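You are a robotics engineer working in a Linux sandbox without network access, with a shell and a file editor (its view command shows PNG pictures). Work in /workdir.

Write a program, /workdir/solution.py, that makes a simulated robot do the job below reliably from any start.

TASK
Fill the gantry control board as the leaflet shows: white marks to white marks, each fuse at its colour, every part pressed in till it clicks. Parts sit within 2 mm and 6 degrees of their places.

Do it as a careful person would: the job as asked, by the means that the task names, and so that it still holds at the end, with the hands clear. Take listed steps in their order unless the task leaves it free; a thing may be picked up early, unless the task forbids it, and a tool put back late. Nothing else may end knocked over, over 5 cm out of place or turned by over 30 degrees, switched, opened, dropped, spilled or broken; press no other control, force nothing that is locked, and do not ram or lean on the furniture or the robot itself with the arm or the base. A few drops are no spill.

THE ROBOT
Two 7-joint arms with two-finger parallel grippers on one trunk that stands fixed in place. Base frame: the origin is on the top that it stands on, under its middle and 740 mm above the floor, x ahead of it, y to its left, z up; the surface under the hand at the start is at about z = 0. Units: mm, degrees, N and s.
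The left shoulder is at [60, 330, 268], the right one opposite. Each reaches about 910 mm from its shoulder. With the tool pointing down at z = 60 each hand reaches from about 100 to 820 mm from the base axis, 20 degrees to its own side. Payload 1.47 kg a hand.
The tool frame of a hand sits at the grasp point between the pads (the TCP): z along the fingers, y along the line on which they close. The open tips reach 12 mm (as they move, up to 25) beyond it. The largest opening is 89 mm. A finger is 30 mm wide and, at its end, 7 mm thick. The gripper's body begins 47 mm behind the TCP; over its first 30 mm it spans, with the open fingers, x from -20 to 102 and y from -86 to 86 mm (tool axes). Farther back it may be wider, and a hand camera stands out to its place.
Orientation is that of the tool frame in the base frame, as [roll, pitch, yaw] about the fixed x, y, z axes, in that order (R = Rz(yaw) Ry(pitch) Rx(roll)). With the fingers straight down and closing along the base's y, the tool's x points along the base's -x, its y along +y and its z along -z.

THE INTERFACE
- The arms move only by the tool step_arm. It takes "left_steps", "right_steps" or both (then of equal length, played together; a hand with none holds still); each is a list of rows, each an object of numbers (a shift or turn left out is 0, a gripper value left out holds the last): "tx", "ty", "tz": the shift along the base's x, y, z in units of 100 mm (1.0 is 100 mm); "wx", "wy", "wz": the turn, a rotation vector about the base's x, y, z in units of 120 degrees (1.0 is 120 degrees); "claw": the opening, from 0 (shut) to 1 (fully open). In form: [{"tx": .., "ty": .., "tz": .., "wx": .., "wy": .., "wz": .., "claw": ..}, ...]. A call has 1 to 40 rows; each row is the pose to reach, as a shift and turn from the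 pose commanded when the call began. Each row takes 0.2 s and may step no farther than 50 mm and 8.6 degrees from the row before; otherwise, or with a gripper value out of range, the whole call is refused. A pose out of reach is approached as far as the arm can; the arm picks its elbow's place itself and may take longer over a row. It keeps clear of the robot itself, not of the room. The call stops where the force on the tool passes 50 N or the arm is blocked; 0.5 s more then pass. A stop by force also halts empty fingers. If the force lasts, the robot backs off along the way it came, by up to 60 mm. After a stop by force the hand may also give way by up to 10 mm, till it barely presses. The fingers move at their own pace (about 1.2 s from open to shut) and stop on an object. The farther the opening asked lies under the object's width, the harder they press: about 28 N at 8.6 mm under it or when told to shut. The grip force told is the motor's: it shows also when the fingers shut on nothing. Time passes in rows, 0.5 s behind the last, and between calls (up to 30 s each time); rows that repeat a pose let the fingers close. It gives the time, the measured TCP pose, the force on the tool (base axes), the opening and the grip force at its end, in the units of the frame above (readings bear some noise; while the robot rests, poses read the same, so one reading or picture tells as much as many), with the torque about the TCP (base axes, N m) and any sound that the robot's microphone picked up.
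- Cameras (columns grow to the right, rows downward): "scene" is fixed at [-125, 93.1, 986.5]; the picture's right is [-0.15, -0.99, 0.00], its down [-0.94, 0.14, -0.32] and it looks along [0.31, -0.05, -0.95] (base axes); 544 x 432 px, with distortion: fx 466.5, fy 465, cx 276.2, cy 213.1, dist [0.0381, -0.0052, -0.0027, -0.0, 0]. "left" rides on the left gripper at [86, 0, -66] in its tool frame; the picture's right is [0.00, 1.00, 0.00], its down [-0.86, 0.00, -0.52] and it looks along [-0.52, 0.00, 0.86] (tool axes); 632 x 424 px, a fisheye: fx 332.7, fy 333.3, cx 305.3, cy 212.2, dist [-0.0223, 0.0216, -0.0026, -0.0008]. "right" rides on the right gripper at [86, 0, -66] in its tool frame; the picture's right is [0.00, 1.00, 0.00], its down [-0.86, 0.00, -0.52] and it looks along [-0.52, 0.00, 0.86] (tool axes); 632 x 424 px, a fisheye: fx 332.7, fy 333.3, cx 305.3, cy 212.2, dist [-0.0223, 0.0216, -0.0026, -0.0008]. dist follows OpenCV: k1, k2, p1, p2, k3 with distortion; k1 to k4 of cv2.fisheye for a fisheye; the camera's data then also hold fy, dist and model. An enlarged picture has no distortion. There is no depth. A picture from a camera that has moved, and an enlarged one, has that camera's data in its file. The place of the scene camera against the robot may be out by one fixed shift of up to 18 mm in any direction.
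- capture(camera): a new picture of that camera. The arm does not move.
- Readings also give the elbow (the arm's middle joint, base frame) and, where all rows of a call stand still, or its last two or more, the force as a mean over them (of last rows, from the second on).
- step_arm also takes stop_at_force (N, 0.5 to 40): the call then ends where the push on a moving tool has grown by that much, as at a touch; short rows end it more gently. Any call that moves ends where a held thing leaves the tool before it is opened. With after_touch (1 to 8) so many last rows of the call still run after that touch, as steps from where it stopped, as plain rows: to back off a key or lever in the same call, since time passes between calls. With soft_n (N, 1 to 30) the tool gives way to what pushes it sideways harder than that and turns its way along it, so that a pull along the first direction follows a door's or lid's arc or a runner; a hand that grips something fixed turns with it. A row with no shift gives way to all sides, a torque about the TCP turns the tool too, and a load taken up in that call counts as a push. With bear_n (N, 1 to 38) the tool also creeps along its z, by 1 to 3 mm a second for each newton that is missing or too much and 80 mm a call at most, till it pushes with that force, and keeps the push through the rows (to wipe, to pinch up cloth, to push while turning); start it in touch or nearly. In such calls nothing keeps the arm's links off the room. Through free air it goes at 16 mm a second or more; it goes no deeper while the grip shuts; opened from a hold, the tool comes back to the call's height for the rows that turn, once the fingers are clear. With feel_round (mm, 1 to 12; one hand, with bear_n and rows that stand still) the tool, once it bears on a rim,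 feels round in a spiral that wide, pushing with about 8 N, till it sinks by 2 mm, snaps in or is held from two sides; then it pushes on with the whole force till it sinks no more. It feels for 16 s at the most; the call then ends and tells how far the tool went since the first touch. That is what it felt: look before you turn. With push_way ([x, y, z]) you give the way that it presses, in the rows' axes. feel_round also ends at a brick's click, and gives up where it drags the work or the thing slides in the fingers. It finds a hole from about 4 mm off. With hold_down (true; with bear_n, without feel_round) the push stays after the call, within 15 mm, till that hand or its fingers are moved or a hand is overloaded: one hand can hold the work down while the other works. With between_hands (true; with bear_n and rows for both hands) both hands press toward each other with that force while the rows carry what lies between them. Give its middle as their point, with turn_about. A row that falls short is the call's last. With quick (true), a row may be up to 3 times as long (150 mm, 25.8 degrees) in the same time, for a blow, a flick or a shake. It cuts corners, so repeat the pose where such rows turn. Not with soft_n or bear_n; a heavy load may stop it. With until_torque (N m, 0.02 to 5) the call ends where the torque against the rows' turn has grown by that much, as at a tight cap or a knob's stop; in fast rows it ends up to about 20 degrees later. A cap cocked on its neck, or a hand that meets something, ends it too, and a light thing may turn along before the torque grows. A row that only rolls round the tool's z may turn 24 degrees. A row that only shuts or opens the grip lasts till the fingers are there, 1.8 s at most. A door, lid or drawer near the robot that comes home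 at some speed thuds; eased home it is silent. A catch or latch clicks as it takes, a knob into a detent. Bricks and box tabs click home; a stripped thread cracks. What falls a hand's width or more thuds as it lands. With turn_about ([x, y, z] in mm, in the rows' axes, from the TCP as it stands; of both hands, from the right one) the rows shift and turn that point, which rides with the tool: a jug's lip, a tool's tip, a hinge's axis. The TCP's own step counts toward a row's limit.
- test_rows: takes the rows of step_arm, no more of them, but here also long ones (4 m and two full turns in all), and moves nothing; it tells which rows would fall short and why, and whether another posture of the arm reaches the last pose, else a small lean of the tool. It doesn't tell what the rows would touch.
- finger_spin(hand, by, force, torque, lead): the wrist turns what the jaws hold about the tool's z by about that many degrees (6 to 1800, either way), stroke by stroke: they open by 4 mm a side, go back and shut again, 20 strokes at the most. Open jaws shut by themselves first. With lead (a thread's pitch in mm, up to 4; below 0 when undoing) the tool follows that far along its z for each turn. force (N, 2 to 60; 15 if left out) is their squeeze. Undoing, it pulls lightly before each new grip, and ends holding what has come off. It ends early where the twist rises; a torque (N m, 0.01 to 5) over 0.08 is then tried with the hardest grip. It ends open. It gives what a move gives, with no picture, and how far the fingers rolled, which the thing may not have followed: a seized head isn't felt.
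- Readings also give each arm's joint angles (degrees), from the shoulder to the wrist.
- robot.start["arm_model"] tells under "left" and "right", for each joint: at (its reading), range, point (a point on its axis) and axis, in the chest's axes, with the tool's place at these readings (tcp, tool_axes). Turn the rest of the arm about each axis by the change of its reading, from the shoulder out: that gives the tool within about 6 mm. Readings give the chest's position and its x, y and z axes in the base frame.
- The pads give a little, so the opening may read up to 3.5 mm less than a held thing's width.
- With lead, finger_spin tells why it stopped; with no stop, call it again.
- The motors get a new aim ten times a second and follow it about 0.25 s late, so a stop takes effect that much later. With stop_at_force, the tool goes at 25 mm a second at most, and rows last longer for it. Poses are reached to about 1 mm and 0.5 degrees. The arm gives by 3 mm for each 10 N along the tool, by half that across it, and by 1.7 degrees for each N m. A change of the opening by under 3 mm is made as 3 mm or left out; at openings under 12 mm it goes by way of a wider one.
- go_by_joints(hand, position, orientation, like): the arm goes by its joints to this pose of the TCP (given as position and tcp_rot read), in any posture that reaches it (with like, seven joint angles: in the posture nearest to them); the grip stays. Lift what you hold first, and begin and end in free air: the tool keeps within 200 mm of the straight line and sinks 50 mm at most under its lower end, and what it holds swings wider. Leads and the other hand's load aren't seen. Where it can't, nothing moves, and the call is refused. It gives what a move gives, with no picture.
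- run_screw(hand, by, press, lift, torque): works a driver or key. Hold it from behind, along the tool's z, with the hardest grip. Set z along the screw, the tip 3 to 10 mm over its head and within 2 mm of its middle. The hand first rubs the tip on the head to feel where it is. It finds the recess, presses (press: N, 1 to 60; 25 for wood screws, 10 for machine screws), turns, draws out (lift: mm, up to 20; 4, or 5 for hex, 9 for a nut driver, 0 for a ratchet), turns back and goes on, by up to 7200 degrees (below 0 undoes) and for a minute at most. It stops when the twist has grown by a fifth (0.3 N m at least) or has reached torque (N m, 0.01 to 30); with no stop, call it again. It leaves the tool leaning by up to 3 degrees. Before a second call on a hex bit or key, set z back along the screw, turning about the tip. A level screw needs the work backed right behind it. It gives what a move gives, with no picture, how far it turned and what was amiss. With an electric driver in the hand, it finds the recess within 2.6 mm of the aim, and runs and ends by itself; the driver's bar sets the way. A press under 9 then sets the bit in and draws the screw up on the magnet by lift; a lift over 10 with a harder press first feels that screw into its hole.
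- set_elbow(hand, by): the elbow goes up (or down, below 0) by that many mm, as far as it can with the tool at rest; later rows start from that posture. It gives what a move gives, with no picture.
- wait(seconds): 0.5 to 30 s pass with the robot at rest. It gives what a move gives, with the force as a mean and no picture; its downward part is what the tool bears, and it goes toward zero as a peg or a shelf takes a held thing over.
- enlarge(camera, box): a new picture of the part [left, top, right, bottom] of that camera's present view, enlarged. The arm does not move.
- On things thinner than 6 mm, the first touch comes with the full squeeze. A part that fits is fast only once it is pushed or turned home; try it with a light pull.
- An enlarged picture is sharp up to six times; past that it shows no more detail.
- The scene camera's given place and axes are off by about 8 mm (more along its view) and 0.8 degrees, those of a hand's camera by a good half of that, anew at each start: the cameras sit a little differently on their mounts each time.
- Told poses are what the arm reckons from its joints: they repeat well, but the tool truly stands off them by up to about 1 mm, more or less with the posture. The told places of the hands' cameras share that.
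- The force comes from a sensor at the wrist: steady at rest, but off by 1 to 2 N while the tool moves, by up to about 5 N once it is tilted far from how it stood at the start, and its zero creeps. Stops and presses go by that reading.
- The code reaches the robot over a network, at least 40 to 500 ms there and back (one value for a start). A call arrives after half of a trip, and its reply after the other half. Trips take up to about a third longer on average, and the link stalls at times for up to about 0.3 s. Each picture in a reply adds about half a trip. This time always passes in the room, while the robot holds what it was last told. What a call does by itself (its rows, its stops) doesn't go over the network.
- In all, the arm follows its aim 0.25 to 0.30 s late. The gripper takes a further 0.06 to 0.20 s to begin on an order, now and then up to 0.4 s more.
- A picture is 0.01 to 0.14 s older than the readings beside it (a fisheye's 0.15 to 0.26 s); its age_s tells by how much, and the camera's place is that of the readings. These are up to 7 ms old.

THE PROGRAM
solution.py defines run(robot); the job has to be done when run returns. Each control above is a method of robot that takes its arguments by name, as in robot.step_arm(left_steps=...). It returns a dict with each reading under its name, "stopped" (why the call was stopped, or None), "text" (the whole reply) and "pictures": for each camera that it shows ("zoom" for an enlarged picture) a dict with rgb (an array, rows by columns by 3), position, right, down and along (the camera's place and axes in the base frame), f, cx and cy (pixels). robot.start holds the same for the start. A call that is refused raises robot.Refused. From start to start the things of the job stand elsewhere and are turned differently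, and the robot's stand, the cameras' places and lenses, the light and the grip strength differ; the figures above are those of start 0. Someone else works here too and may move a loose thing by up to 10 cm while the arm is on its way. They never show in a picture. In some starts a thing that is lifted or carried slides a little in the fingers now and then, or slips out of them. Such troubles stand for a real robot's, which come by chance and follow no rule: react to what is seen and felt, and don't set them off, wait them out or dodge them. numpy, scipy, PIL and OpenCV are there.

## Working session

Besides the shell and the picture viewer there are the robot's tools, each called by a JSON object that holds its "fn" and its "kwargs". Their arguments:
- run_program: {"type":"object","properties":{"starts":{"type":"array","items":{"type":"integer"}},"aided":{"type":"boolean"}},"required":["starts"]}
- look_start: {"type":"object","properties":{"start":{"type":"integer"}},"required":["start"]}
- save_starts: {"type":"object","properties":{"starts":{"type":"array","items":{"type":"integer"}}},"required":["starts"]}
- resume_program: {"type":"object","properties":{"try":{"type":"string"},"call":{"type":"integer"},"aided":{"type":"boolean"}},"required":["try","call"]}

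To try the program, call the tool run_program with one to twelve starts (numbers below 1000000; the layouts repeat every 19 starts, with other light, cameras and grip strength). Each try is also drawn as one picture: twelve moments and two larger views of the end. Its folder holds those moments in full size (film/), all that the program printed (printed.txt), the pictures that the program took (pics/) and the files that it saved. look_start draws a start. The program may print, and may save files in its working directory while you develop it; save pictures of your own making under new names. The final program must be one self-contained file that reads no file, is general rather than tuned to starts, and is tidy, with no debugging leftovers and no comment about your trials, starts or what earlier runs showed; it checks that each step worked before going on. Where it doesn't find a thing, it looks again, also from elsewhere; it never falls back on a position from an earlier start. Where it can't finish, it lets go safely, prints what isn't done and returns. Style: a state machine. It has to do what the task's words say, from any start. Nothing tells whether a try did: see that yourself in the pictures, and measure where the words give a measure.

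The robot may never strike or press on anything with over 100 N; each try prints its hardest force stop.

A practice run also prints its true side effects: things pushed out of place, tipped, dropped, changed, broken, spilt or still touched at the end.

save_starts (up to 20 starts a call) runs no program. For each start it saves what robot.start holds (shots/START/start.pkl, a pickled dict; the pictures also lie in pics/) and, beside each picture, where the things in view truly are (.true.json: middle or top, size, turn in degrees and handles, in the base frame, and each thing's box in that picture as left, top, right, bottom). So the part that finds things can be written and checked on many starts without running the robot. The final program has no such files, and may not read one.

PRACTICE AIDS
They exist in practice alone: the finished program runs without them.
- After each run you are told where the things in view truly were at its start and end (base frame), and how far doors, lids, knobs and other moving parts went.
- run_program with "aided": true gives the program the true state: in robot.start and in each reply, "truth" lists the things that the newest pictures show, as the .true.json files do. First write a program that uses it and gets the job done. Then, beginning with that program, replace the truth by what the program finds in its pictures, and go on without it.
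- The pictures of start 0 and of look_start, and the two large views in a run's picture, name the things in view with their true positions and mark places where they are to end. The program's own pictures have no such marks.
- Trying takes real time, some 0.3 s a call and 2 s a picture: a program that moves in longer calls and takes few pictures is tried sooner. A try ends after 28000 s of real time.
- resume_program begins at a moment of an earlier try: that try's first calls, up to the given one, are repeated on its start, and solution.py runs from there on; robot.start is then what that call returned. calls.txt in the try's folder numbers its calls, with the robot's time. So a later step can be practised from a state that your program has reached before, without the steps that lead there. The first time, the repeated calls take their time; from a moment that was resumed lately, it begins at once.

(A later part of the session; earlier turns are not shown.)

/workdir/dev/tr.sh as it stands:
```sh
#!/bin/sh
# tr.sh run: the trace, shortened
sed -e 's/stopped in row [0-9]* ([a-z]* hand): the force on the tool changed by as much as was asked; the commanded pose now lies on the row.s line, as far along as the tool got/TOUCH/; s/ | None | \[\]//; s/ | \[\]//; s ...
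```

View /workdir/viz/a.png

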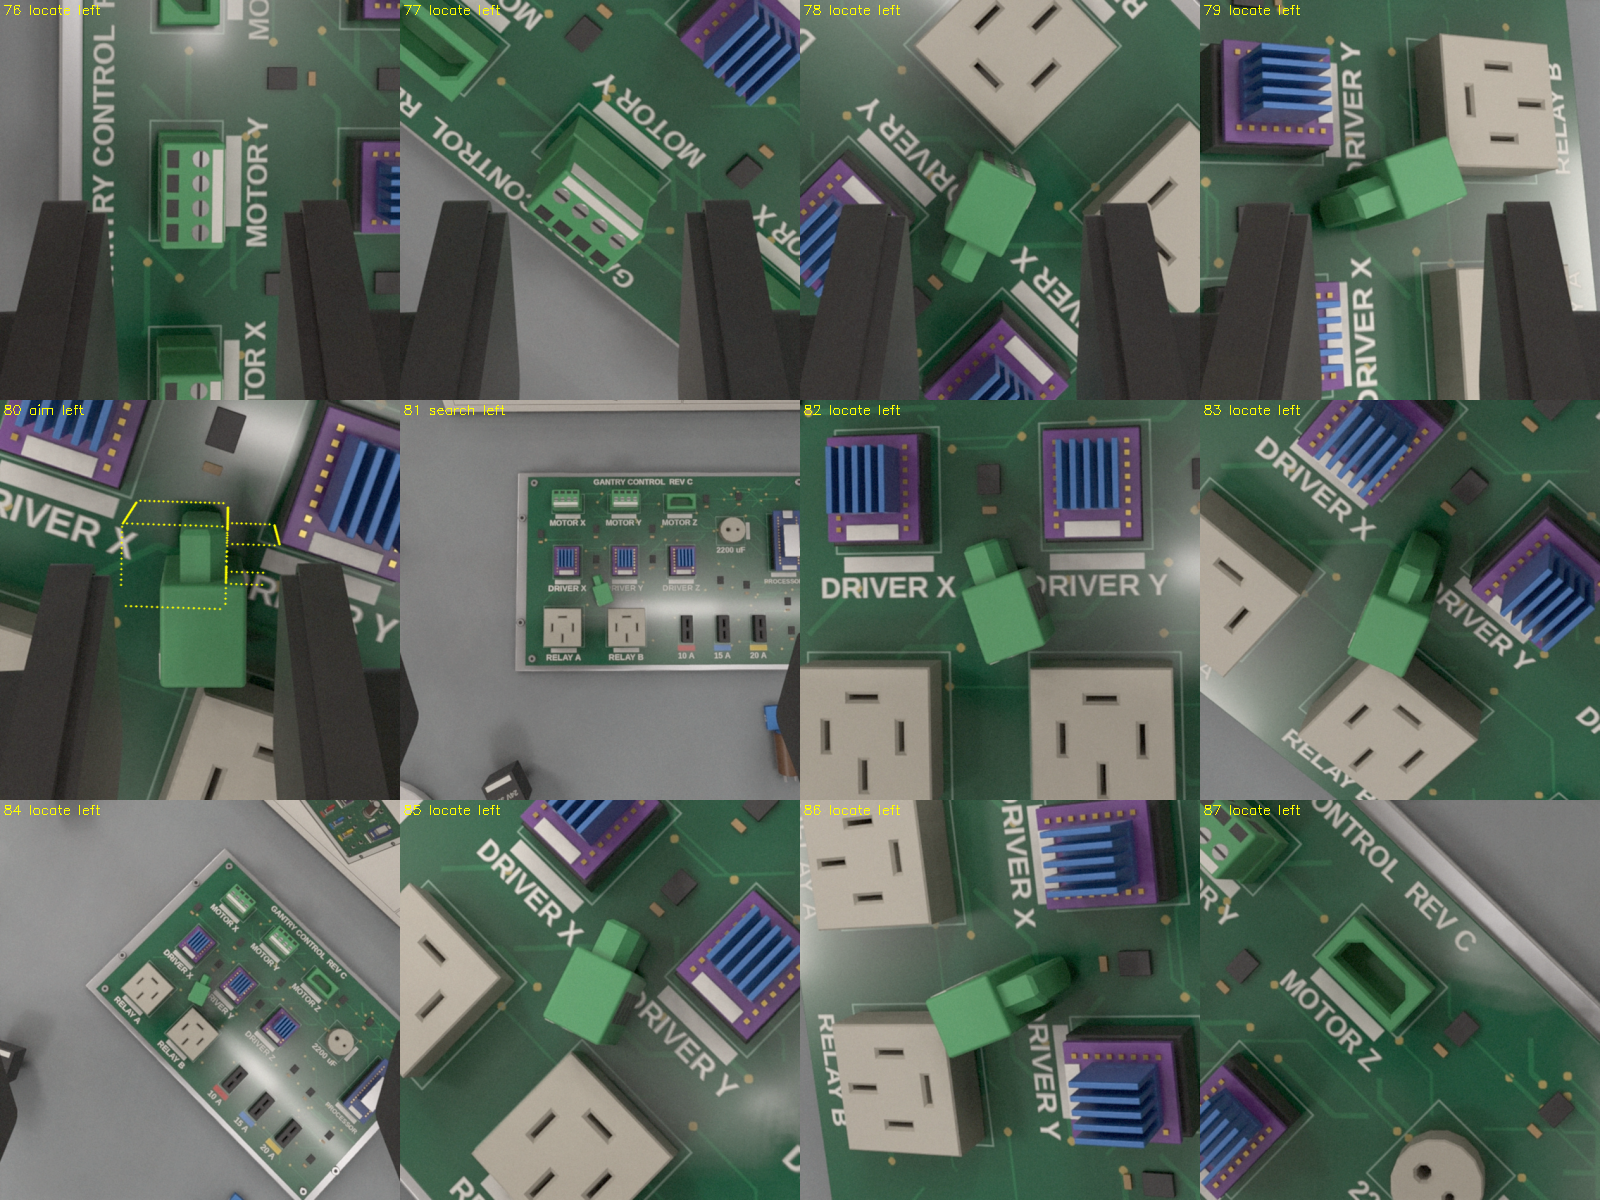

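```bash
cd /workdir; dev/tr.sh 037_start74 | grep -v "{} pos" | cut -c1-150 | sed -n '/locate 2200/,/locate 20 A/p' | grep -v "goal\|held#" | head -60; echo; echo ==== 75;  dev/tr.sh 037_start75 | grep -v "{} pos" | cut -c1-150 | sed -n '/locate MOTOR Z/,/locate 20 A/p' | grep -v "goal\|held#" | head -40
```

```text
[S76 c328 t=530 real=682] locate 2200 uF
 inspect [204.16 -133.68 8.88] (([201.55, -141.6 , 7.97]), ([1. , -0.01, -0.01]), 0.49)
[S77 c334 t=538 real=700] approach 2200 uF
 plan [201.55 -141.6 9.11] ('left', 5.0, 'hold1 w18 +13 z[-1. 0.01 0.01] x[-0.01 0. -1.] tip[-7.19 0.06 -1.96] A78')
[S78 c338 t=568 real=750] aim 2200 uF
 followed#69 capacitor worth 0.34 sup 0.68 moved [-0. 1.03 -0.12] turned [0.08 0.23 0.03]
[S79 c340 t=570 real=752] pick 2200 uF
 #343 left {'saf': 4.0} pos [196.2, -153.9, 27.2] F [0.0, 0.4, 0.5] w 30.7 g 0.1
[S80 c346 t=578 real=758] route 2200 uF
 meeting hold1 w18 +13 z[-1. -0.03 0.] x[-0. -0.01 -1.] tip[-7.03 -0.22 -1.8] A78 -> hold1 w18 +11 z[0. 0. -1.] x[-0. -1. 0.] tip[0. 0. 15.87] A93 [('
[S81 c348 t=579 real=762] pass_over 2200 uF
 followed#71 capacitor worth 0.08 sup 0.39 moved [-7.43 1. -0.41] turned [0.99 -0.58 -2.7]
 TROUBLE the capacitor has slid in the left hand
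[S82 c356 t=595 real=777] recover 2200 uF
[S83 c357 t=596 real=778] route 2200 uF
 meeting hold1 w18 +13 z[-1. -0.02 0.] x[-0. -0.01 -1.] tip[-7.09 -0.16 -1.71] A78 -> hold1 w18 +11 z[0. 0. -1.] x[-0. -1. 0.] tip[0. 0. 15.87] A93 [(
[S84 c359 t=597 real=783] pass_over 2200 uF
 followed#73 capacitor worth 0.07 sup 0.38 moved [-3.67 -1.47 -0.36] turned [-1.78 -1.92 0.62]
 TROUBLE the capacitor has slid in the left hand
[S85 c368 t=612 real=798] recover 2200 uF
[S86 c369 t=613 real=799] route 2200 uF
 meeting hold1 w18 +13 z[-1. -0.04 0.01] x[-0.01 -0. -1.] tip[-4. -0.24 -1.59] A78 -> hold1 w18 +11 z[0. 0. -1.] x[-0. -1. 0.] tip[0. 0. 16.34] A93 [(
[S87 c371 t=614 real=803] pass_over 2200 uF
 followed#75 capacitor worth 0.05 sup 0.74 moved [0.86 2.09 0.37] turned [-1.01 -3.11 2.19]
 #382 right {'saf': 4.0} pos [290.3, -119.1, 104.2] F [-0.6, 0.4, 1.6] w 28.9 g 0.0
[S88 c385 t=638 real=827] route 2200 uF
[S89 c387 t=639 real=830] insert 2200 uF
 #397 right {'bear_n': 28, 'push_way': [-0.0, -0.0, -1.0], 'feel_round': 3} pos [376.1, 38.1, 63.3] F [-1.7, -2.0, 8.0] w 17.7 g 27.2
[S90 c399 t=672 real=871] release 2200 uF
[S91 c402 t=676 real=875] verify 2200 uF
 height#80 None
 height#81 None
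 height#82 None
[S92 c411 t=688 real=888] search 2200 uF
[S93 c415 t=694 real=899] locate 2200 uF
 inspect [297.58 162.52 32.99] None
[S94 c421 t=704 real=914] locate 2200 uF
 inspect [308.92 117.72 32.99] None
[S95 c427 t=714 real=933] locate 2200 uF
 inspect [376.02 35.13 30.31] None
[S96 c433 t=724 real=951] locate 2200 uF
[S97 c433 t=724 real=951] survey 2200 uF
[S98 c471 t=777 real=1057] locate 2200 uF
 inspect [295.77 139.49 32.98] None
[S99 c479 t=812 real=1084] locate 2200 uF
 inspect [224.56 425.33 9.45] None
[S100 c485 t=823 real=1104] locate 2200 uF
 inspect [193.54 426.67 9.48] None
[S101 c491 t=834 real=1122] locate 2200 uF
 inspect [510.19 426.23 9.] None
[S102 c500 t=851 real=1143] locate 2200 uF
[S103 c500 t=851 real=1143] survey 2200 uF
[S104 c539 t=913 real=1236] locate 2200 uF
 inspect [292.37 112.38 32.99] None
[S105 c546 t=942 real=1260] locate 2200 uF
 inspect [352.88 425.28 9.42] None
[S106 c552 t=953 real=1271] locate 2200 uF
 inspect [84. 424.5 9.22] None
[S107 c558 t=964 real=1284] locate 2200 uF
 inspect [491.44 424.83 9.23] None

==== 75
[S741 c2308 t=3260 real=3117] locate MOTOR Z
[S742 c2308 t=3260 real=3117] approach MOTOR Z
 plan [170.15 80.02 11.97] ('left', 9.1, 'hold0 w13 +13 z[0. 0. -1.] x[0. -1. -0.] tip[0. 0.01 5.02] A235')
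[S743 c2310 t=3264 real=3121] aim MOTOR Z
 followed#311 terminal block worth 0.76 sup 0.85 moved [-0.26 -0.06 0.06] turned [-0.01 -0. 0.45]
[S744 c2312 t=3265 real=3122] pick MOTOR Z
 #2315 left {'saf': 4.0} pos [169.8, 80.0, 38.3] F [0.4, 0.8, 0.4] w 26.0 g 0.1
[S745 c2318 t=3273 real=3127] route MOTOR Z
[S746 c2320 t=3274 real=3129] lay_down MOTOR Z
 #2322 left {'saf': 4.0} pos [169.8, 80.5, 38.5] F [0.4, 0.5, 0.9] w 12.9 g 27.1 | TOUCH
[S747 c2325 t=3282 real=3135] locate MOTOR Z
[S748 c2325 t=3282 real=3135] approach MOTOR Z
 plan [169.81 80.54 11.99] ('left', 9.1, 'hold0 w13 +13 z[0. 0. -1.] x[0. -1. -0.] tip[0. 0.01 5.04] A235')
[S749 c2327 t=3286 real=3139] aim MOTOR Z
 followed#313 terminal block worth 0.77 sup 0.87 moved [0.26 0.08 0.04] turned [0.07 -0.02 0.16]
[S750 c2329 t=3288 real=3140] pick MOTOR Z
 #2332 left {'saf': 4.0} pos [169.8, 80.9, 37.7] F [0.3, 0.7, 0.4] w 26.0 g 0.1
[S751 c2335 t=3296 real=3145] route MOTOR Z
[S752 c2337 t=3297 real=3147] lay_down MOTOR Z
 #2339 left {'saf': 4.0} pos [170.2, 80.8, 38.1] F [0.3, 0.8, 0.7] w 12.9 g 28.1 | TOUCH
[S753 c2342 t=3305 real=3153] locate MOTOR Z
[S754 c2342 t=3305 real=3153] approach MOTOR Z
 plan [170.13 80.3 12.] ('left', 9.1, 'hold0 w13 +13 z[0. 0.01 -1.] x[0. -1. -0.01] tip[0. 0.02 5.06] A235')
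[S755 c2344 t=3309 real=3157] aim MOTOR Z
 followed#315 terminal block worth 0.77 sup 0.86 moved [0.39 -0.38 0.08] turned [0.02 0.05 0.14]
[S756 c2346 t=3310 real=3159] pick MOTOR Z
 #2349 left {'saf': 4.0} pos [170.5, 80.0, 38.4] F [0.2, 0.7, 0.3] w 26.0 g 0.0
[S757 c2352 t=3319 real=3164] route MOTOR Z
[S758 c2354 t=3320 real=3166] lay_down MOTOR Z
 #2356 left {'saf': 4.0} pos [170.0, 80.3, 38.2] F [0.2, 0.8, 0.8] w 12.9 g 28.0 | TOUCH
[S759 c2359 t=3328 real=3171] locate MOTOR Z
[S760 c2359 t=3328 real=3171] approach MOTOR Z
 plan [169.98 80.26 11.98] ('left', 9.1, 'hold0 w13 +13 z[0. 0. -1.] x[0. -1. -0.] tip[0. 0.01 5.04] A235')
[S761 c2361 t=3332 real=3175] aim MOTOR Z
 followed#317 terminal block worth 0.76 sup 0.85 moved [0.1 -0.13 0.07] turned [-0.04 -0.06 0.32]
[S762 c2363 t=3334 real=3176] pick MOTOR Z
 #2366 left {'saf': 4.0} pos [170.3, 80.0, 38.6] F [0.5, 0.8, 0.1] w 26.0 g 0.1
[S763 c2369 t=3342 real=3181] route MOTOR Z
[S764 c2371 t=3343 real=3183] lay_down MOTOR Z
 #2373 left {'saf': 4.0} pos [169.6, 80.4, 38.2] F [0.5, 0.7, 0.7] w 13.2 g 27.9 | TOUCH
```

```bash
cd /workdir; wc -l src/*.py; cat src/a_*.py src/b_*.py src/c_*.py
```

```text
   107 src/a_geometry.py
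   176 src/b_shape.py
   185 src/c_kit.py
   154 src/d_vision.py
   123 src/e_body.py
   159 src/f_rig.py
   284 src/g_bench.py
   422 src/h_finding.py
   150 src/i_scout.py
   297 src/j_grasp.py
   261 src/k_hands.py
   255 src/l_job.py
  2573 total
"""Fill the gantry control board as its leaflet shows.

Parts are found by colour and measured by fitting their shapes to the edges in
the hand cameras' pictures. A part that lies on its side is passed from hand to
hand, so that every part goes into its socket from straight above. Lengths are
in mm, angles in degrees unless a name says otherwise, poses are 4 x 4 matrices.
"""
import itertools
import warnings
from dataclasses import dataclass, field, replace
from functools import lru_cache, partial

import cv2
import numpy as np
from scipy.optimize import least_squares
from scipy.sparse.csgraph import dijkstra
from scipy.spatial.transform import Rotation

X, Y, Z = np.eye(3)


# ---------------------------------------------------------------- geometry

def unit(v):
    v = np.asarray(v, float)
    return v / np.maximum(np.linalg.norm(v, axis=-1, keepdims=True), 1e-12)


def norm(v):
    return float(np.linalg.norm(v))


def frame(rotation=None, position=(0, 0, 0)):
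    pose = np.eye(4)
    if rotation is not None:
        pose[:3, :3] = rotation
    pose[:3, 3] = position
    return pose


def shift(x=0.0, y=0.0, z=0.0):
    return frame(None, (x, y, z))


def turn(axis, degrees):
    return frame(cv2.Rodrigues(unit(axis) * np.radians(degrees))[0])


def axes(x, z, position=(0, 0, 0)):
    """The pose with this z axis and its x axis as near to x as can be."""
    z = unit(z)
    y = unit(np.cross(z, x))
    return frame(np.column_stack([np.cross(y, z), y, z]), position)


def inverse(pose):
    return frame(pose[:3, :3].T, -pose[:3, :3].T @ pose[:3, 3])


def apply(pose, points):
    return np.asarray(points, float) @ pose[:3, :3].T + pose[:3, 3]


def squared_up(matrix):
    left, _, right = np.linalg.svd(matrix)
    return left @ right


def twist(step):
    """A pose from three shifts and a rotation vector in degrees."""
    return frame(cv2.Rodrigues(np.radians(step[3:6]))[0], step[:3])


def untwist(pose):
    return np.r_[pose[:3, 3], Rotation.from_matrix(pose[:3, :3]).as_rotvec(degrees=True)]


def gap(a, b):
    """How far two poses are apart, in mm and in degrees."""
    step = untwist(inverse(a) @ b)
    return norm(step[:3]), norm(step[3:])


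def moved(pose, by):
    """The pose shifted along the base's axes."""
    return frame(None, by) @ pose


def placed(pose, position):
    return frame(pose[:3, :3], position)


def heading(v):
    return float(np.degrees(np.arctan2(v[1], v[0])))


def level(degrees):
    return np.array([np.cos(np.radians(degrees)), np.sin(np.radians(degrees)), 0.0])


def lean(v):
    """The angle between a direction and straight up."""
    return float(np.degrees(np.arccos(np.clip(unit(v)[2], -1, 1))))


def wrap(degrees):
    return (degrees + 180.0) % 360.0 - 180.0


# ------------------------------------------------------------------ shapes

SHARP, SMOOTH, PAINT, BRIGHT, DARK = range(5)

# Colours as they show beside a table top of even grey.
PALETTE = {'table': (120, 120, 120), 'white': (215, 210, 195), 'metal': (180, 176, 168), 'pins': (120, 112, 90),
           'black': (50, 50, 48), 'navy': (45, 58, 125), 'shadow': (14, 24, 56), 'purple': (88, 45, 115),
           'green': (55, 135, 70), 'laminate': (38, 74, 53), 'brown': (105, 64, 38), 'pink': (210, 135, 150),
           'yellow': (205, 170, 45), 'blue': (50, 100, 185), 'red': (190, 45, 42), 'print': (95, 94, 90)}


def about(width, middle=0.0):
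    return middle - width / 2, middle + width / 2


def block(x, y, z):
    """A box as one row: its middle, its half sizes and its nine axis figures."""
    spans = np.array([x, y, z], float)
    return np.r_[spans.mean(1), np.ptp(spans, axis=1) / 2, np.eye(3).ravel()]


def posed(pose, boxes):
    boxes = np.atleast_2d(boxes)
    return np.c_[apply(pose, boxes[:, :3]), boxes[:, 3:6], (pose[:3, :3] @ boxes[:, 6:].reshape(-1, 3, 3)).reshape(-1, 9)]


def box_gaps(first, second):
    """The distance, at least, between each pair of boxes; below 0 where they overlap."""
    a, b = first[:, 6:].reshape(-1, 1, 3, 3), second[:, 6:].reshape(1, -1, 3, 3)
    half_a, half_b = first[:, None, 3:6], second[None, :, 3:6]
    rotation = a.transpose(0, 1, 3, 2) @ b
    size = np.abs(rotation)
    offset = ((second[None, :, :3] - first[:, None, :3])[..., None, :] @ a)[..., 0, :]
    along_a = np.abs(offset) - half_a - (size * half_b[..., None, :]).sum(-1)
    along_b = np.abs((offset[..., None] * rotation).sum(-2)) - half_b - (size * half_a[..., None]).sum(-2)
    p, q = [1, 2, 0], [2, 0, 1]
    across = (np.abs(offset[..., q, None] * rotation[..., p, :] - offset[..., p, None] * rotation[..., q, :])
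              - half_a[..., p, None] * size[..., q, :] - half_a[..., q, None] * size[..., p, :]
              - half_b[..., None, p] * size[..., q] - half_b[..., None, q] * size[..., p])
    length = np.sqrt(np.maximum(1 - rotation ** 2, 1e-9))
    across = np.where(length > 0.05, across / length, -np.inf).max((-1, -2))
    apart = [np.where(g.max(-1) > 0, np.linalg.norm(np.maximum(g, 0), axis=-1), g.max(-1)) for g in (along_a, along_b)]
    return np.maximum(np.maximum(*apart), across)


def point_gaps(points, boxes):
    """The distance of each point from each box."""
    local = ((points[:, None] - boxes[None, :, :3])[..., None, :] @ boxes[:, 6:].reshape(-1, 3, 3))[..., 0, :]
    return np.linalg.norm(np.maximum(np.abs(local) - boxes[:, 3:6], 0), axis=-1)


class Shape:
    """Convex solids with flat marks on them, and sample points along their edges."""

    def __init__(self):
        self.lines, self.faces, self.solids, self.corners, self.bumps = [], [], [], [], []

    def prism(self, colour, outline, bottom, top, radius=0.0, smooth=False, foot=True):
        """An upright solid on a counter-clockwise outline. Its edges are rounded by radius; a smooth
        solid has a sharp foot, and upright edges that show only in its silhouette."""
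        outline = np.asarray(outline, float)
        low = np.c_[outline, np.full(len(outline), bottom)]
        high = np.c_[outline, np.full(len(outline), top)]
        walls = unit(np.cross(np.roll(low, -1, 0) - low, Z))
        faces, lower_radius = [(high, Z, colour), (low, -Z, colour)], 0.0 if smooth else radius
        for i, wall in enumerate(walls):
            j = (i + 1) % len(walls)
            self.lines.append((high[i], high[j], wall, Z, radius, SHARP))
            self.lines.append((low[i], high[i] - smooth * radius * Z, wall, walls[i - 1], lower_radius,
                               SMOOTH if smooth else SHARP))
            if foot:
                self.lines.append((low[i], low[j], wall, -Z, lower_radius, SHARP))
            faces.append((np.array([low[i], low[j], high[j], high[i]]), wall, colour))
        self.faces.append(faces)
        limits = np.r_[(walls * low).sum(1), top - smooth * radius, -bottom]
        self.solids.append((np.vstack([walls, Z, -Z]), limits - 0.45 * lower_radius))
        self.corners.append(np.vstack([low, high]))
        return self

    def box(self, colour, x, y, z, **options):
        return self.prism(colour, [(x[0], y[0]), (x[1], y[0]), (x[1], y[1]), (x[0], y[1])], *z, **options)

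    def bump(self, x, y, z):
        """A box that is in the fingers' way but has no clear edges."""
        self.bumps.append(block(x, y, z))
        return self

    def cylinder(self, colour, size, z, at=(0, 0), sides=24, **options):
        outline = [size / 2 * level(a)[:2] + at for a in np.arange(sides) * 360 / sides]
        return self.prism(colour, outline, *z, smooth=True, **options)

    def patch(self, colour, corners, normal, outlined=(0, 1, 2, 3)):
        """A flat mark on a face of the solid that was added last."""
        corners = np.asarray(corners, float)
        kind = {'white': BRIGHT, 'black': DARK, 'shadow': DARK}.get(colour, PAINT)
        for i in outlined:
            a, b = corners[i], corners[(i + 1) % len(corners)]
            out = unit(np.cross(b - a, normal))
            self.lines.append((a, b, normal, out * np.sign(out @ (a - corners.mean(0))), 0.0, kind))
        self.faces[-1].append((corners, normal, colour))
        return self

    def mark(self, colour, x, y, z, facing=1, **options):
        """A rectangular mark; one of x, y and z is a number, the others are spans."""
        spans = [x, y, z]
        flat = next(i for i in range(3) if np.isscalar(spans[i]))
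        a, b = (i for i in range(3) if i != flat)
        corners = np.full((4, 3), float(spans[flat]))
        corners[:, a] = np.array(spans[a])[[0, 1, 1, 0]]
        corners[:, b] = np.array(spans[b])[[0, 0, 1, 1]]
        return self.patch(colour, corners, facing * np.eye(3)[flat], **options)

    def finish(self, spacing=1.0):
        """Lay out the sample points and the tables that the other methods use."""
        a, b, first, second, radius, kind = (np.array(column) for column in zip(*self.lines))
        count = np.maximum(1, (np.linalg.norm(b - a, axis=1) / spacing - 0.7).astype(int))
        self.line = np.repeat(np.arange(len(a)), count)
        self.share = np.concatenate([(np.arange(n) + 1.0) / (n + 1) for n in count])
        self.points = a[self.line] + (b - a)[self.line] * self.share[:, None]
        self.tangent = unit(b - a)[self.line]
        self.first, self.second = first[self.line], second[self.line]
        self.radius, self.kind = radius[self.line], kind[self.line]
        self.normals = np.vstack([normals for normals, _ in self.solids])
        self.offsets = np.concatenate([offsets for _, offsets in self.solids])
        self.starts = np.cumsum([0] + [len(offsets) for _, offsets in self.solids[:-1]])
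        self.boxes = np.array([block(*zip(c.min(0), c.max(0))) for c in self.corners] + self.bumps)
        self.hull = np.vstack(self.corners)
        self.low, self.high = self.hull.min(0), self.hull.max(0)
        self.middle, self.span = (self.low + self.high) / 2, norm(self.high - self.low) / 2
        faces = [(solid, *face) for solid, faces in enumerate(self.faces) for face in faces]
        self.face_solid = np.array([face[0] for face in faces])
        self.face_corners = np.vstack([face[1] for face in faces])
        self.face_starts = np.cumsum([0] + [len(face[1]) for face in faces])
        self.face_normals = np.array([face[2] for face in faces])
        self.face_colours = np.array([PALETTE[face[3]] for face in faces], float)
        return self

    def hides(self, points, eye):
        """Which of these points the solids hide from an eye (all in the shape's frame)."""
        rays = eye - points
        distance = np.linalg.norm(rays, axis=1, keepdims=True)
        depth = (self.offsets - 0.05 - points @ self.normals.T).astype(np.float32)
        slope = (rays / distance @ self.normals.T).astype(np.float32)
        slope[np.abs(slope) < 1e-6] = 1e-6
        reach = depth / slope
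        enter = np.maximum.reduceat(np.where(slope < 0, reach, 0), self.starts, axis=1)
        leave = np.minimum.reduceat(np.where(slope > 0, reach, np.inf), self.starts, axis=1)
        return (np.maximum(enter, 0) + 0.1 < np.minimum(leave, distance)).any(1)

    def edges_from(self, eye):
        """The edge samples that show from an eye: their numbers, places and weights."""
        rays = unit(eye - self.points)
        first, second = (self.first * rays).sum(1), (self.second * rays).sum(1)
        outline = (first > 0) != (second > 0)
        crease = (first > 0.1) & (second > 0.1) & (self.kind == SHARP)
        index = np.flatnonzero(np.where(self.kind >= PAINT, first > 0.2, outline | crease))
        corner = (self.first + self.second)[index]
        side = unit(np.cross(self.tangent[index], rays[index]))
        side *= np.sign((side * corner).sum(1))[:, None]
        side[crease[index]] = unit(corner[crease[index]])
        points = self.points[index] + self.radius[index, None] * (side - corner)
        weight = np.where(crease[index], np.where(self.radius[index] > 0, 0.15, 0.5), 1.0)
        free = ~self.hides(points, eye)
        return index[free], points[free], weight[free]

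    def paint(self, canvas, pixels, eye, values):
        """Draw the faces that turn toward an eye (in the shape's frame), given their corners' pixels."""
        pixels = np.round(16 * np.clip(pixels, -3000, 3000)).astype(np.int32)
        front = ((eye - self.face_corners[self.face_starts[:-1]]) * self.face_normals).sum(1) > 0
        away = np.abs(eye[2] - self.boxes[:, 2]) + 0.01 * np.linalg.norm(eye - self.boxes[:, :3], axis=1)
        order = np.argsort(-away[self.face_solid], kind='stable')
        for i in order[front[order]]:
            cv2.fillConvexPoly(canvas, pixels[self.face_starts[i]:self.face_starts[i + 1]], values[i], cv2.LINE_8, 4)
        return canvas


# ----------------------------------------------------------------- the kit
# A part's frame has its origin where it bears on its socket and, once it is
# seated, the board's axes. The board's frame lies on the table under its middle.

@dataclass(frozen=True)
class Hold:
    """Two opposite faces to grip: the axis across them, how far apart they are,
    their middle and their half sizes. A spare hold only serves to move the part."""
    axis: int
    width: float
    middle: tuple
    half: tuple
    spare: bool = False

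    @property
    def points(self):
        grid = np.array(list(itertools.product(np.linspace(-0.92, 0.92, 12), repeat=2)))
        return self.middle + np.insert(grid, self.axis, 0, axis=1) * self.half

    @property
    def area(self):
        return 4 * np.delete(self.half, self.axis).prod()


@dataclass(eq=False)
class Kind:
    name: str
    shape: Shape
    colours: tuple
    holds: list
    rests: list
    grip_depth: float
    turns: tuple = (0,)
    round: bool = False


def processor_kind():
    shape = Shape().box('navy', about(50), about(22.1), (2.5, 4)).mark('white', (-24.35, -20.85), about(11.8), 4)
    for y in (-7.65, 7.65):
        shape.mark('pins', about(39), about(1, y), 4, outlined=()).bump(about(39), about(1, y), (4, 5.3))
    shape.box('metal', about(26, -1), about(12), (4, 12.9), radius=0.5)
    shape.box('metal', (18.4, 24.7), about(7.7), (4, 7.6), radius=0.8)
    for y in (-7.65, 7.65):
        shape.box('pins', about(39), about(0.7, y), (-6, 0))
    holds = [Hold(1, 12, (-1, 0, 8.5), (13, 0, 4.4)), Hold(0, 26, (-1, 0, 10.5), (0, 6, 2.4), True),
             Hold(1, 22.1, (0, 0, 2), (25, 0, 2), True), Hold(0, 50, (0, 0, 2), (0, 11, 2), True),
             Hold(2, 18.9, (-1, 0, 3.45), (13, 6, 0), True)]
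    return Kind('processor', shape.finish(), ('navy',), holds, [Z], 6.8)


def driver_kind():
    shape = Shape().box('purple', about(23), about(20.2), (2.45, 4)).mark('white', (-10.7, -7.4), about(11.7), 4)
    for y in (-7.6, 7.6):
        shape.mark('pins', about(18.9), about(1, y), 4, outlined=()).bump(about(18.9), about(1, y), (4, 5.3))
    shape.box('blue', about(13.8, 1.5), about(12.25), (4, 6.5)).mark('shadow', about(13.8, 1.5), about(12), 6.5, outlined=())
    for y in (np.arange(5) - 2) * 2.77:
        shape.box('blue', about(13.8, 1.5), about(1.17, y), (6.5, 16.8), foot=False)
        for side in (-1, 1):
            if side * y < 5:
                shape.mark('shadow', about(13.8, 1.5), y + 0.585 * side, (6.5, 16.8), side, outlined=())
    for y in (-7.6, 7.6):
        shape.box('pins', about(18.9), about(0.7, y), (-6, 0))
    holds = [Hold(1, 12.25, (1.5, 0, 10.4), (6.9, 0, 6.4)), Hold(0, 13.8, (1.5, 0, 10.4), (0, 6.1, 6.4)),
             Hold(1, 20.2, (0, 0, 2), (11.5, 0, 2), True), Hold(0, 23, (0, 0, 2), (0, 10, 2), True),
             Hold(2, 22.8, (1.5, 0, 5.4), (6.9, 6.1, 0), True)]
    return Kind('driver', shape.finish(0.8), ('purple', 'blue'), holds, [Z], 10.0)


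def terminal_kind():
    shape = Shape().box('green', about(13), about(22), (0, 15.9), radius=0.7)
    shape.mark('white', (-5.87, -3.73), about(19.2), 15.9).mark('white', -6.5, about(19.2), (10.6, 15), -1)
    for y in (np.arange(4) - 1.5) * 5.08:
        shape.mark('black', (3.04, 5.6), about(3.75, y), 15.9).mark('black', 6.5, about(3.75, y), (4, 11.05))
        shape.patch('white', [1.72 * level(a) + (-1.5, y, 15.9) for a in range(0, 360, 45)], Z, outlined=range(8))
    shape.prism('green', [(-3.3, -9), (1, -9), (3.5, -6.5), (3.5, 6.5), (1, 9), (-3.3, 9)], -8, 0)
    holds = [Hold(1, 22, (0, 0, 8), (6.5, 0, 8)), Hold(0, 13, (0, 0, 8), (0, 11, 8)),
             Hold(2, 23.9, (0, 0, 3.95), (3.4, 9, 0), True)]
    return Kind('terminal block', shape.finish(0.8), ('green',), holds, [Z, X, -X], 11.0)


STRIPE = (-126, -54)


def capacitor_kind():
    shape = Shape().cylinder('brown', 18, (0, 32), sides=36, radius=1.8)
    stripe = [9.12 * level(a) for a in np.linspace(*STRIPE, 7)]
    for i, (a, b) in enumerate(zip(stripe, stripe[1:])):
        shape.patch('white', [a + 0.3 * Z, b + 0.3 * Z, b + 30.4 * Z, a + 30.4 * Z], unit(a + b),
                    outlined={0: (3,), 5: (1,)}.get(i, ()))
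    shape.patch('metal', [7.25 * level(a) + 32 * Z for a in range(0, 360, 12)], Z, outlined=range(30))
    shape.cylinder('metal', 3.0, (-7, 0), (0, 4), sides=8).cylinder('metal', 1.8, (-7, 0), (0, -4), sides=8)
    holds = [Hold(1, 18, (0, 0, 15.5), (3, 0, 15.5)), Hold(2, 39, (0, 0, 12.5), (4, 4, 0), True)]
    rests = [level(a) for a in range(0, 360, 45)]
    return Kind('capacitor', shape.finish(0.8), ('brown',), holds, rests, 17.0, round=True)


def fuse_kind(colour):
    shape = Shape().box(colour, about(19), about(5.4), (0, 12.9), radius=0.5)
    for x in (-4.75, 4.75):
        shape.box('metal', about(5.4, x), about(0.7), (-6.95, 0))
    holds = [Hold(0, 19, (0, 0, 6.5), (0, 2.7, 6.4)), Hold(1, 5.4, (0, 0, 6.5), (9.5, 0, 6.4)),
             Hold(2, 19.85, (0, 0, 3), (7.5, 2.7, 0), True)]
    return Kind(colour + ' fuse', shape.finish(0.6), (colour,), holds, [Y, X, -Z], 8.0, turns=(0, 180))


def relay_kind():
    shape = Shape().box('black', about(27), about(27), (0, 25), radius=1.2).mark('white', (-11.9, -8.1), about(20.2), 25)
    shape.mark('print', (0, 4), about(20), 25, outlined=())
    for y in (-8.45, 8.45):
        shape.box('pins', about(6.3), about(0.8, y), (-10, 0))
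    shape.box('pins', about(0.8, 8.45), about(6.3), (-10, 0)).box('pins', about(6.3, -8.5), about(0.8), (-10, 0))
    holds = [Hold(1, 27, (0, 0, 12.5), (13.5, 0, 12.5)), Hold(0, 27, (0, 0, 12.5), (0, 13.5, 12.5)),
             Hold(2, 35, (0, 0, 7.5), (9, 9, 0), True)]
    return Kind('relay', shape.finish(), ('black',), holds, [Z], 15.0)


PROCESSOR, DRIVER, TERMINAL, CAPACITOR, RELAY = (
    make() for make in (processor_kind, driver_kind, terminal_kind, capacitor_kind, relay_kind))
YELLOW_FUSE, BLUE_FUSE, RED_FUSE = (fuse_kind(colour) for colour in ('yellow', 'blue', 'red'))
KINDS = [PROCESSOR, DRIVER, TERMINAL, CAPACITOR, YELLOW_FUSE, BLUE_FUSE, RED_FUSE, RELAY]
BOARD_TOP = 12.0


@dataclass(eq=False)
class Socket:
    name: str
    kind: Kind
    place: tuple
    size: tuple
    colour: str
    mark: tuple

    @property
    def seat(self):
        return shift(*self.place, BOARD_TOP + self.size[2])


# In the order of the leaflet's steps. A mark is its colour, offset and size.
SOCKETS = [
    Socket('PROCESSOR', PROCESSOR, (22, -98), (46, 21, 8), 'black', ('white', (-27.6, 0), (3.55, 21.2))),
    *(Socket('DRIVER ' + name, DRIVER, (6, y), (25, 21, 8), 'black', ('white', (-17, 0), (3.55, 21.2)))
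      for name, y in zip('XYZ', (85, 37, -11))),
    *(Socket('MOTOR ' + name, TERMINAL, (56, y), (13, 24, 10), 'green', ('white', (-11, 0), (3.55, 21.2)))
      for name, y in zip('XYZ', (85, 37, -11))),
    Socket('2200 uF', CAPACITOR, (32, -54), (20.8, 20.8, 9), 'white', ('white', (0, -15), (14.4, 3.2))),
    *(Socket(name, kind, (-50, y), (22, 9, 8.6), 'black', (kind.colours[0], (-16.2, 0), (4.5, 14.2)))
      for name, kind, y in (('20 A', YELLOW_FUSE, -74), ('15 A', BLUE_FUSE, -44), ('10 A', RED_FUSE, -14))),
    *(Socket('RELAY ' + name, RELAY, (-48, y), (30, 30, 12), 'white', ('white', (-19.6, 0), (3.55, 21.2)))
      for name, y in zip('AB', (88, 36))),
]


def with_board(shape):
    shape.box('laminate', about(160), about(240), (BOARD_TOP - 1.6, BOARD_TOP + 0.25), foot=False)
    for socket in SOCKETS:
        colour, offset, size = socket.mark
        shape.mark(colour, *(about(s, p + o) for s, p, o in zip(size, socket.place, offset)), BOARD_TOP + 0.25)
    for socket in SOCKETS:
        (x, y), height = socket.place, (BOARD_TOP, BOARD_TOP + socket.size[2])
        if socket.kind.round:
            shape.cylinder(socket.colour, socket.size[0], height, (x, y), foot=False)
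        else:
            shape.box(socket.colour, about(socket.size[0], x), about(socket.size[1], y), height, foot=False)
    return shape


BOARD = with_board(Shape()).finish(1.2)
COARSE_BOARD = with_board(Shape().box('white', about(166), about(251), (0, 4.5), foot=False)).finish(3.0)
BOARD_BOXES = np.vstack([BOARD.boxes[1:], block(about(160), about(240), (0, BOARD_TOP)), COARSE_BOARD.boxes[0],
                         *(block(about(7, x), about(7, y), (0, 8)) for x in (-44, 44) for y in (-122.5, 122.5)),
                         *(block(about(6, x), about(6, y), (0, BOARD_TOP + 3)) for x in (-75, 75) for y in (-115, 115))])
# What the arms keep out of, measured from the board: the wall, and the work of others at both sides.
SURROUNDINGS = np.array([block((405, 600), about(3000), (0, 1500)),
                         block((150, 405), (390, 1500), (0, 270)), block((150, 405), (-1500, -480), (0, 270)),
                         block((-400, 150), (600, 1500), (0, 160)), block((-400, 150), (-1500, -600), (0, 160))])
HOLDER = Shape().box('pink', about(96), about(132), (0, 16), radius=0.6).finish(3.0)

# The leaflet's frame lies under the middle of its lower edge; the card leans back along x.
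CARD_LEAN, CARD_SIZE = 30.0, (306.0, 420.0)
CARD_IN_LEAFLET = turn(Y, CARD_LEAN - 90)
CARD = Shape().box('white', (0, CARD_SIZE[0]), about(CARD_SIZE[1]), (-2, 0)).finish(6.0)
LEAFLET_BOXES = np.vstack([posed(CARD_IN_LEAFLET, block((0, CARD_SIZE[0]), about(CARD_SIZE[1] + 4), (-90, 3))),
                           block((60, 195), about(CARD_SIZE[1] + 4), (0, 80))])
```

```bash
cd /workdir; cat src/d_*.py
```

```text
# ------------------------------------------------------------------ vision

class View:
    """An undistorted picture with its camera's pose in the base frame."""

    def __init__(self, picture, camera, blockers=()):
        self.rgb = picture['rgb']
        self.f, self.centre = picture['f'], np.array([picture['cx'], picture['cy']])
        self.camera = camera
        self.blockers = list(blockers)
        self.size = np.array(self.rgb.shape[1::-1])
        self.smooth = cv2.GaussianBlur(self.rgb.astype(np.float32), (0, 0), 0.8)

    @property
    def eye(self):
        return self.camera[:3, 3]

    def project(self, points):
        local = apply(inverse(self.camera), points)
        return self.f * local[..., :2] / np.maximum(local[..., 2:], 1e-3) + self.centre

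    def rays(self, pixels):
        flat = (np.asarray(pixels, float) - self.centre) / self.f
        return np.concatenate([flat, np.ones_like(flat[..., :1])], -1) @ self.camera[:3, :3].T

    def at_height(self, pixels, z):
        rays = self.rays(pixels)
        return self.eye + rays * (z - self.eye[2]) / np.minimum(rays[..., 2:], -1e-3)

    def scale(self, point):
        """Pixels for each mm at this point."""
        return self.f / max(apply(inverse(self.camera), point)[2], 1.0)

    def shows(self, points, margin=3):
        """Which points lie in the picture with nothing known in front of them."""
        pixels = self.project(points)
        seen = ((pixels > margin) & (pixels < self.size - 1 - margin)).all(1)
        for shape, pose in self.blockers:
            if seen.any():
                back = inverse(pose)
                seen[seen] = ~shape.hides(apply(back, points[seen]), apply(back, self.eye))
        return seen

    def outlines_before(self, point):
        """The pixels of the corners of each known solid that is nearer than a point."""
        ray, distance = unit(point - self.eye), norm(point - self.eye)
        for shape, pose in self.blockers:
            if norm(np.cross(apply(pose, shape.middle) - self.eye, ray)) < shape.span + 0.3 * distance:
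                for corners in (apply(pose, corners) for corners in shape.corners):
                    if norm(corners.mean(0) - self.eye) < distance and ((corners - self.eye) @ self.camera[:3, 2]).min() > 5:
                        yield self.project(corners)

    def sample(self, image, pixels):
        return cv2.remap(image, pixels.astype(np.float32), None, cv2.INTER_LINEAR,
                         borderMode=cv2.BORDER_REPLICATE)


def told_camera(picture):
    rotation = np.column_stack([picture['right'], picture['down'], picture['along']])
    return frame(squared_up(rotation), picture['position'])


class Edges:
    """A shape's edge samples in one view, each with the picture's edges that cross its normal."""

    def __init__(self, view, shape, pose, reach):
        index, points, weight = shape.edges_from(apply(inverse(pose), view.eye))
        seen = view.shows(apply(pose, points))
        self.view, self.index, self.points, self.weight = view, index[seen], points[seen], weight[seen]
        self.scale = view.scale(apply(pose, self.points.mean(0) if seen.any() else shape.middle))
        if not seen.any():
            return
        world = apply(pose, self.points)
        self.pixels = view.project(world)
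        along = unit(view.project(world + 0.1 * shape.tangent[self.index] @ pose[:3, :3].T) - self.pixels)
        self.normal = along[:, ::-1] * (1, -1)
        outward = view.project(world + 0.1 * shape.second[self.index] @ pose[:3, :3].T) - self.pixels
        self.normal *= np.where((self.normal * outward).sum(1) < 0, -1, 1)[:, None]
        half = int(np.ceil(reach * self.scale)) + 3
        steps = np.arange(-half, half + 1)
        line = self.pixels[:, None] + steps[:, None] * self.normal[:, None]
        profile = sum(view.sample(view.smooth, line + aside * along[:, None]) for aside in (-1.5, 0, 1.5)) / 3
        slope = (profile[:, 2:] - profile[:, :-2]) / 2
        strength = np.linalg.norm(slope, axis=2)
        kind, rising = shape.kind[self.index, None], slope.sum(2) > 0
        wrong_way = ((kind == BRIGHT) & rising) | ((kind == DARK) & ~rising)
        before, here, after = strength[:, :-2], strength[:, 1:-1], strength[:, 2:]
        peak = (here > before) & (here >= after) & (here > 2.0) & ~wrong_way[:, 1:-1]
        self.offsets = steps[2:-2] + 0.5 * (before - after) / np.minimum(before - 2 * here + after, -1e-6)
        relative = here / np.maximum((here * peak).max(1, keepdims=True), 1e-6)
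        self.quality = peak * np.minimum(here / 6.0, 1.0) * np.minimum(0.25 + 1.5 * relative, 1.0)

    def match(self, pose, width):
        """For each sample at this pose: how far off its best edge lies (mm), and that match's worth."""
        now = ((self.view.project(apply(pose, self.points)) - self.pixels) * self.normal).sum(1)
        error = (self.offsets - now[:, None]) / self.scale
        worth = self.quality / (1 + (error / max(width, 0.6 / self.scale)) ** 2) ** 2
        best = (np.arange(len(error)), worth.argmax(1))
        return error[best], worth[best]

    def slopes(self, pose):
        """How each sample moves along its normal (mm) with a twist of the shape in its own frame."""
        to_camera = inverse(self.view.camera) @ pose
        local = apply(to_camera, self.points)
        pull = np.c_[self.normal, -(self.normal * local[:, :2]).sum(1) / local[:, 2]]
        pull = (pull * self.view.f / local[:, 2:] / self.scale) @ to_camera[:3, :3]
        return np.c_[pull, np.radians(np.cross(self.points, pull))]


@dataclass
class Fit:
    pose: np.ndarray
    support: float


def fit_edges(views, shape, pose, stiffness, reaches=(2.5, 1.2, 0.5)):
    """Move a shape till its edges lie on those of the pictures. The
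    stiffness (6 x 6, in the shape's frame) ties it to its first pose."""
    anchor, support = pose, 0.0
    for reach in reaches:
        found = [edges for edges in (Edges(view, shape, pose, reach) for view in views) if len(edges.index)]
        if sum(len(edges.index) for edges in found) < 12:
            return Fit(pose, 0.0)
        for width in reach * np.array([0.8, 0.55, 0.4, 0.3]):
            information, push = np.zeros((6, 6)), np.zeros(6)
            for edges in found:
                error, worth = edges.match(pose, width)
                slopes = edges.slopes(pose)
                weighted = slopes.T * (worth * edges.weight / (0.1 + 0.6 * width) ** 2)
                seen, pull = weighted @ slopes, weighted @ error
                # A shape's apparent size tells its distance only roughly.
                doubt = np.r_[0.15 / shape.span * (shape.middle - apply(inverse(pose), edges.view.eye)), 0, 0, 0]
                tied = seen @ doubt
                information += seen - np.outer(tied, tied) / (1 + doubt @ tied)
                push += pull - tied * (doubt @ pull) / (1 + doubt @ tied)
            astray = untwist(inverse(anchor) @ pose)
            pose = pose @ twist(np.linalg.solve(information + stiffness, push - stiffness @ astray))
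        support = (sum(edges.match(pose, 0.45)[1] @ edges.weight for edges in found)
                   / sum(edges.weight.sum() for edges in found))
    return Fit(pose, support)


def turned_stiffness(stiffness, pose):
    """A stiffness as it is for a shape that has this pose in the stiffness's frame."""
    both = np.kron(np.eye(2), pose[:3, :3])
    return both.T @ stiffness @ both


def spring(shifts, turns, pose=np.eye(4)):
    """The stiffness that allows these shifts (mm) and turns (degrees), given along
    the axes of a frame in which the shape has this pose."""
    return turned_stiffness(np.diag(1.0 / np.r_[np.broadcast_to(shifts, 3), np.broadcast_to(turns, 3)] ** 2), pose)
```

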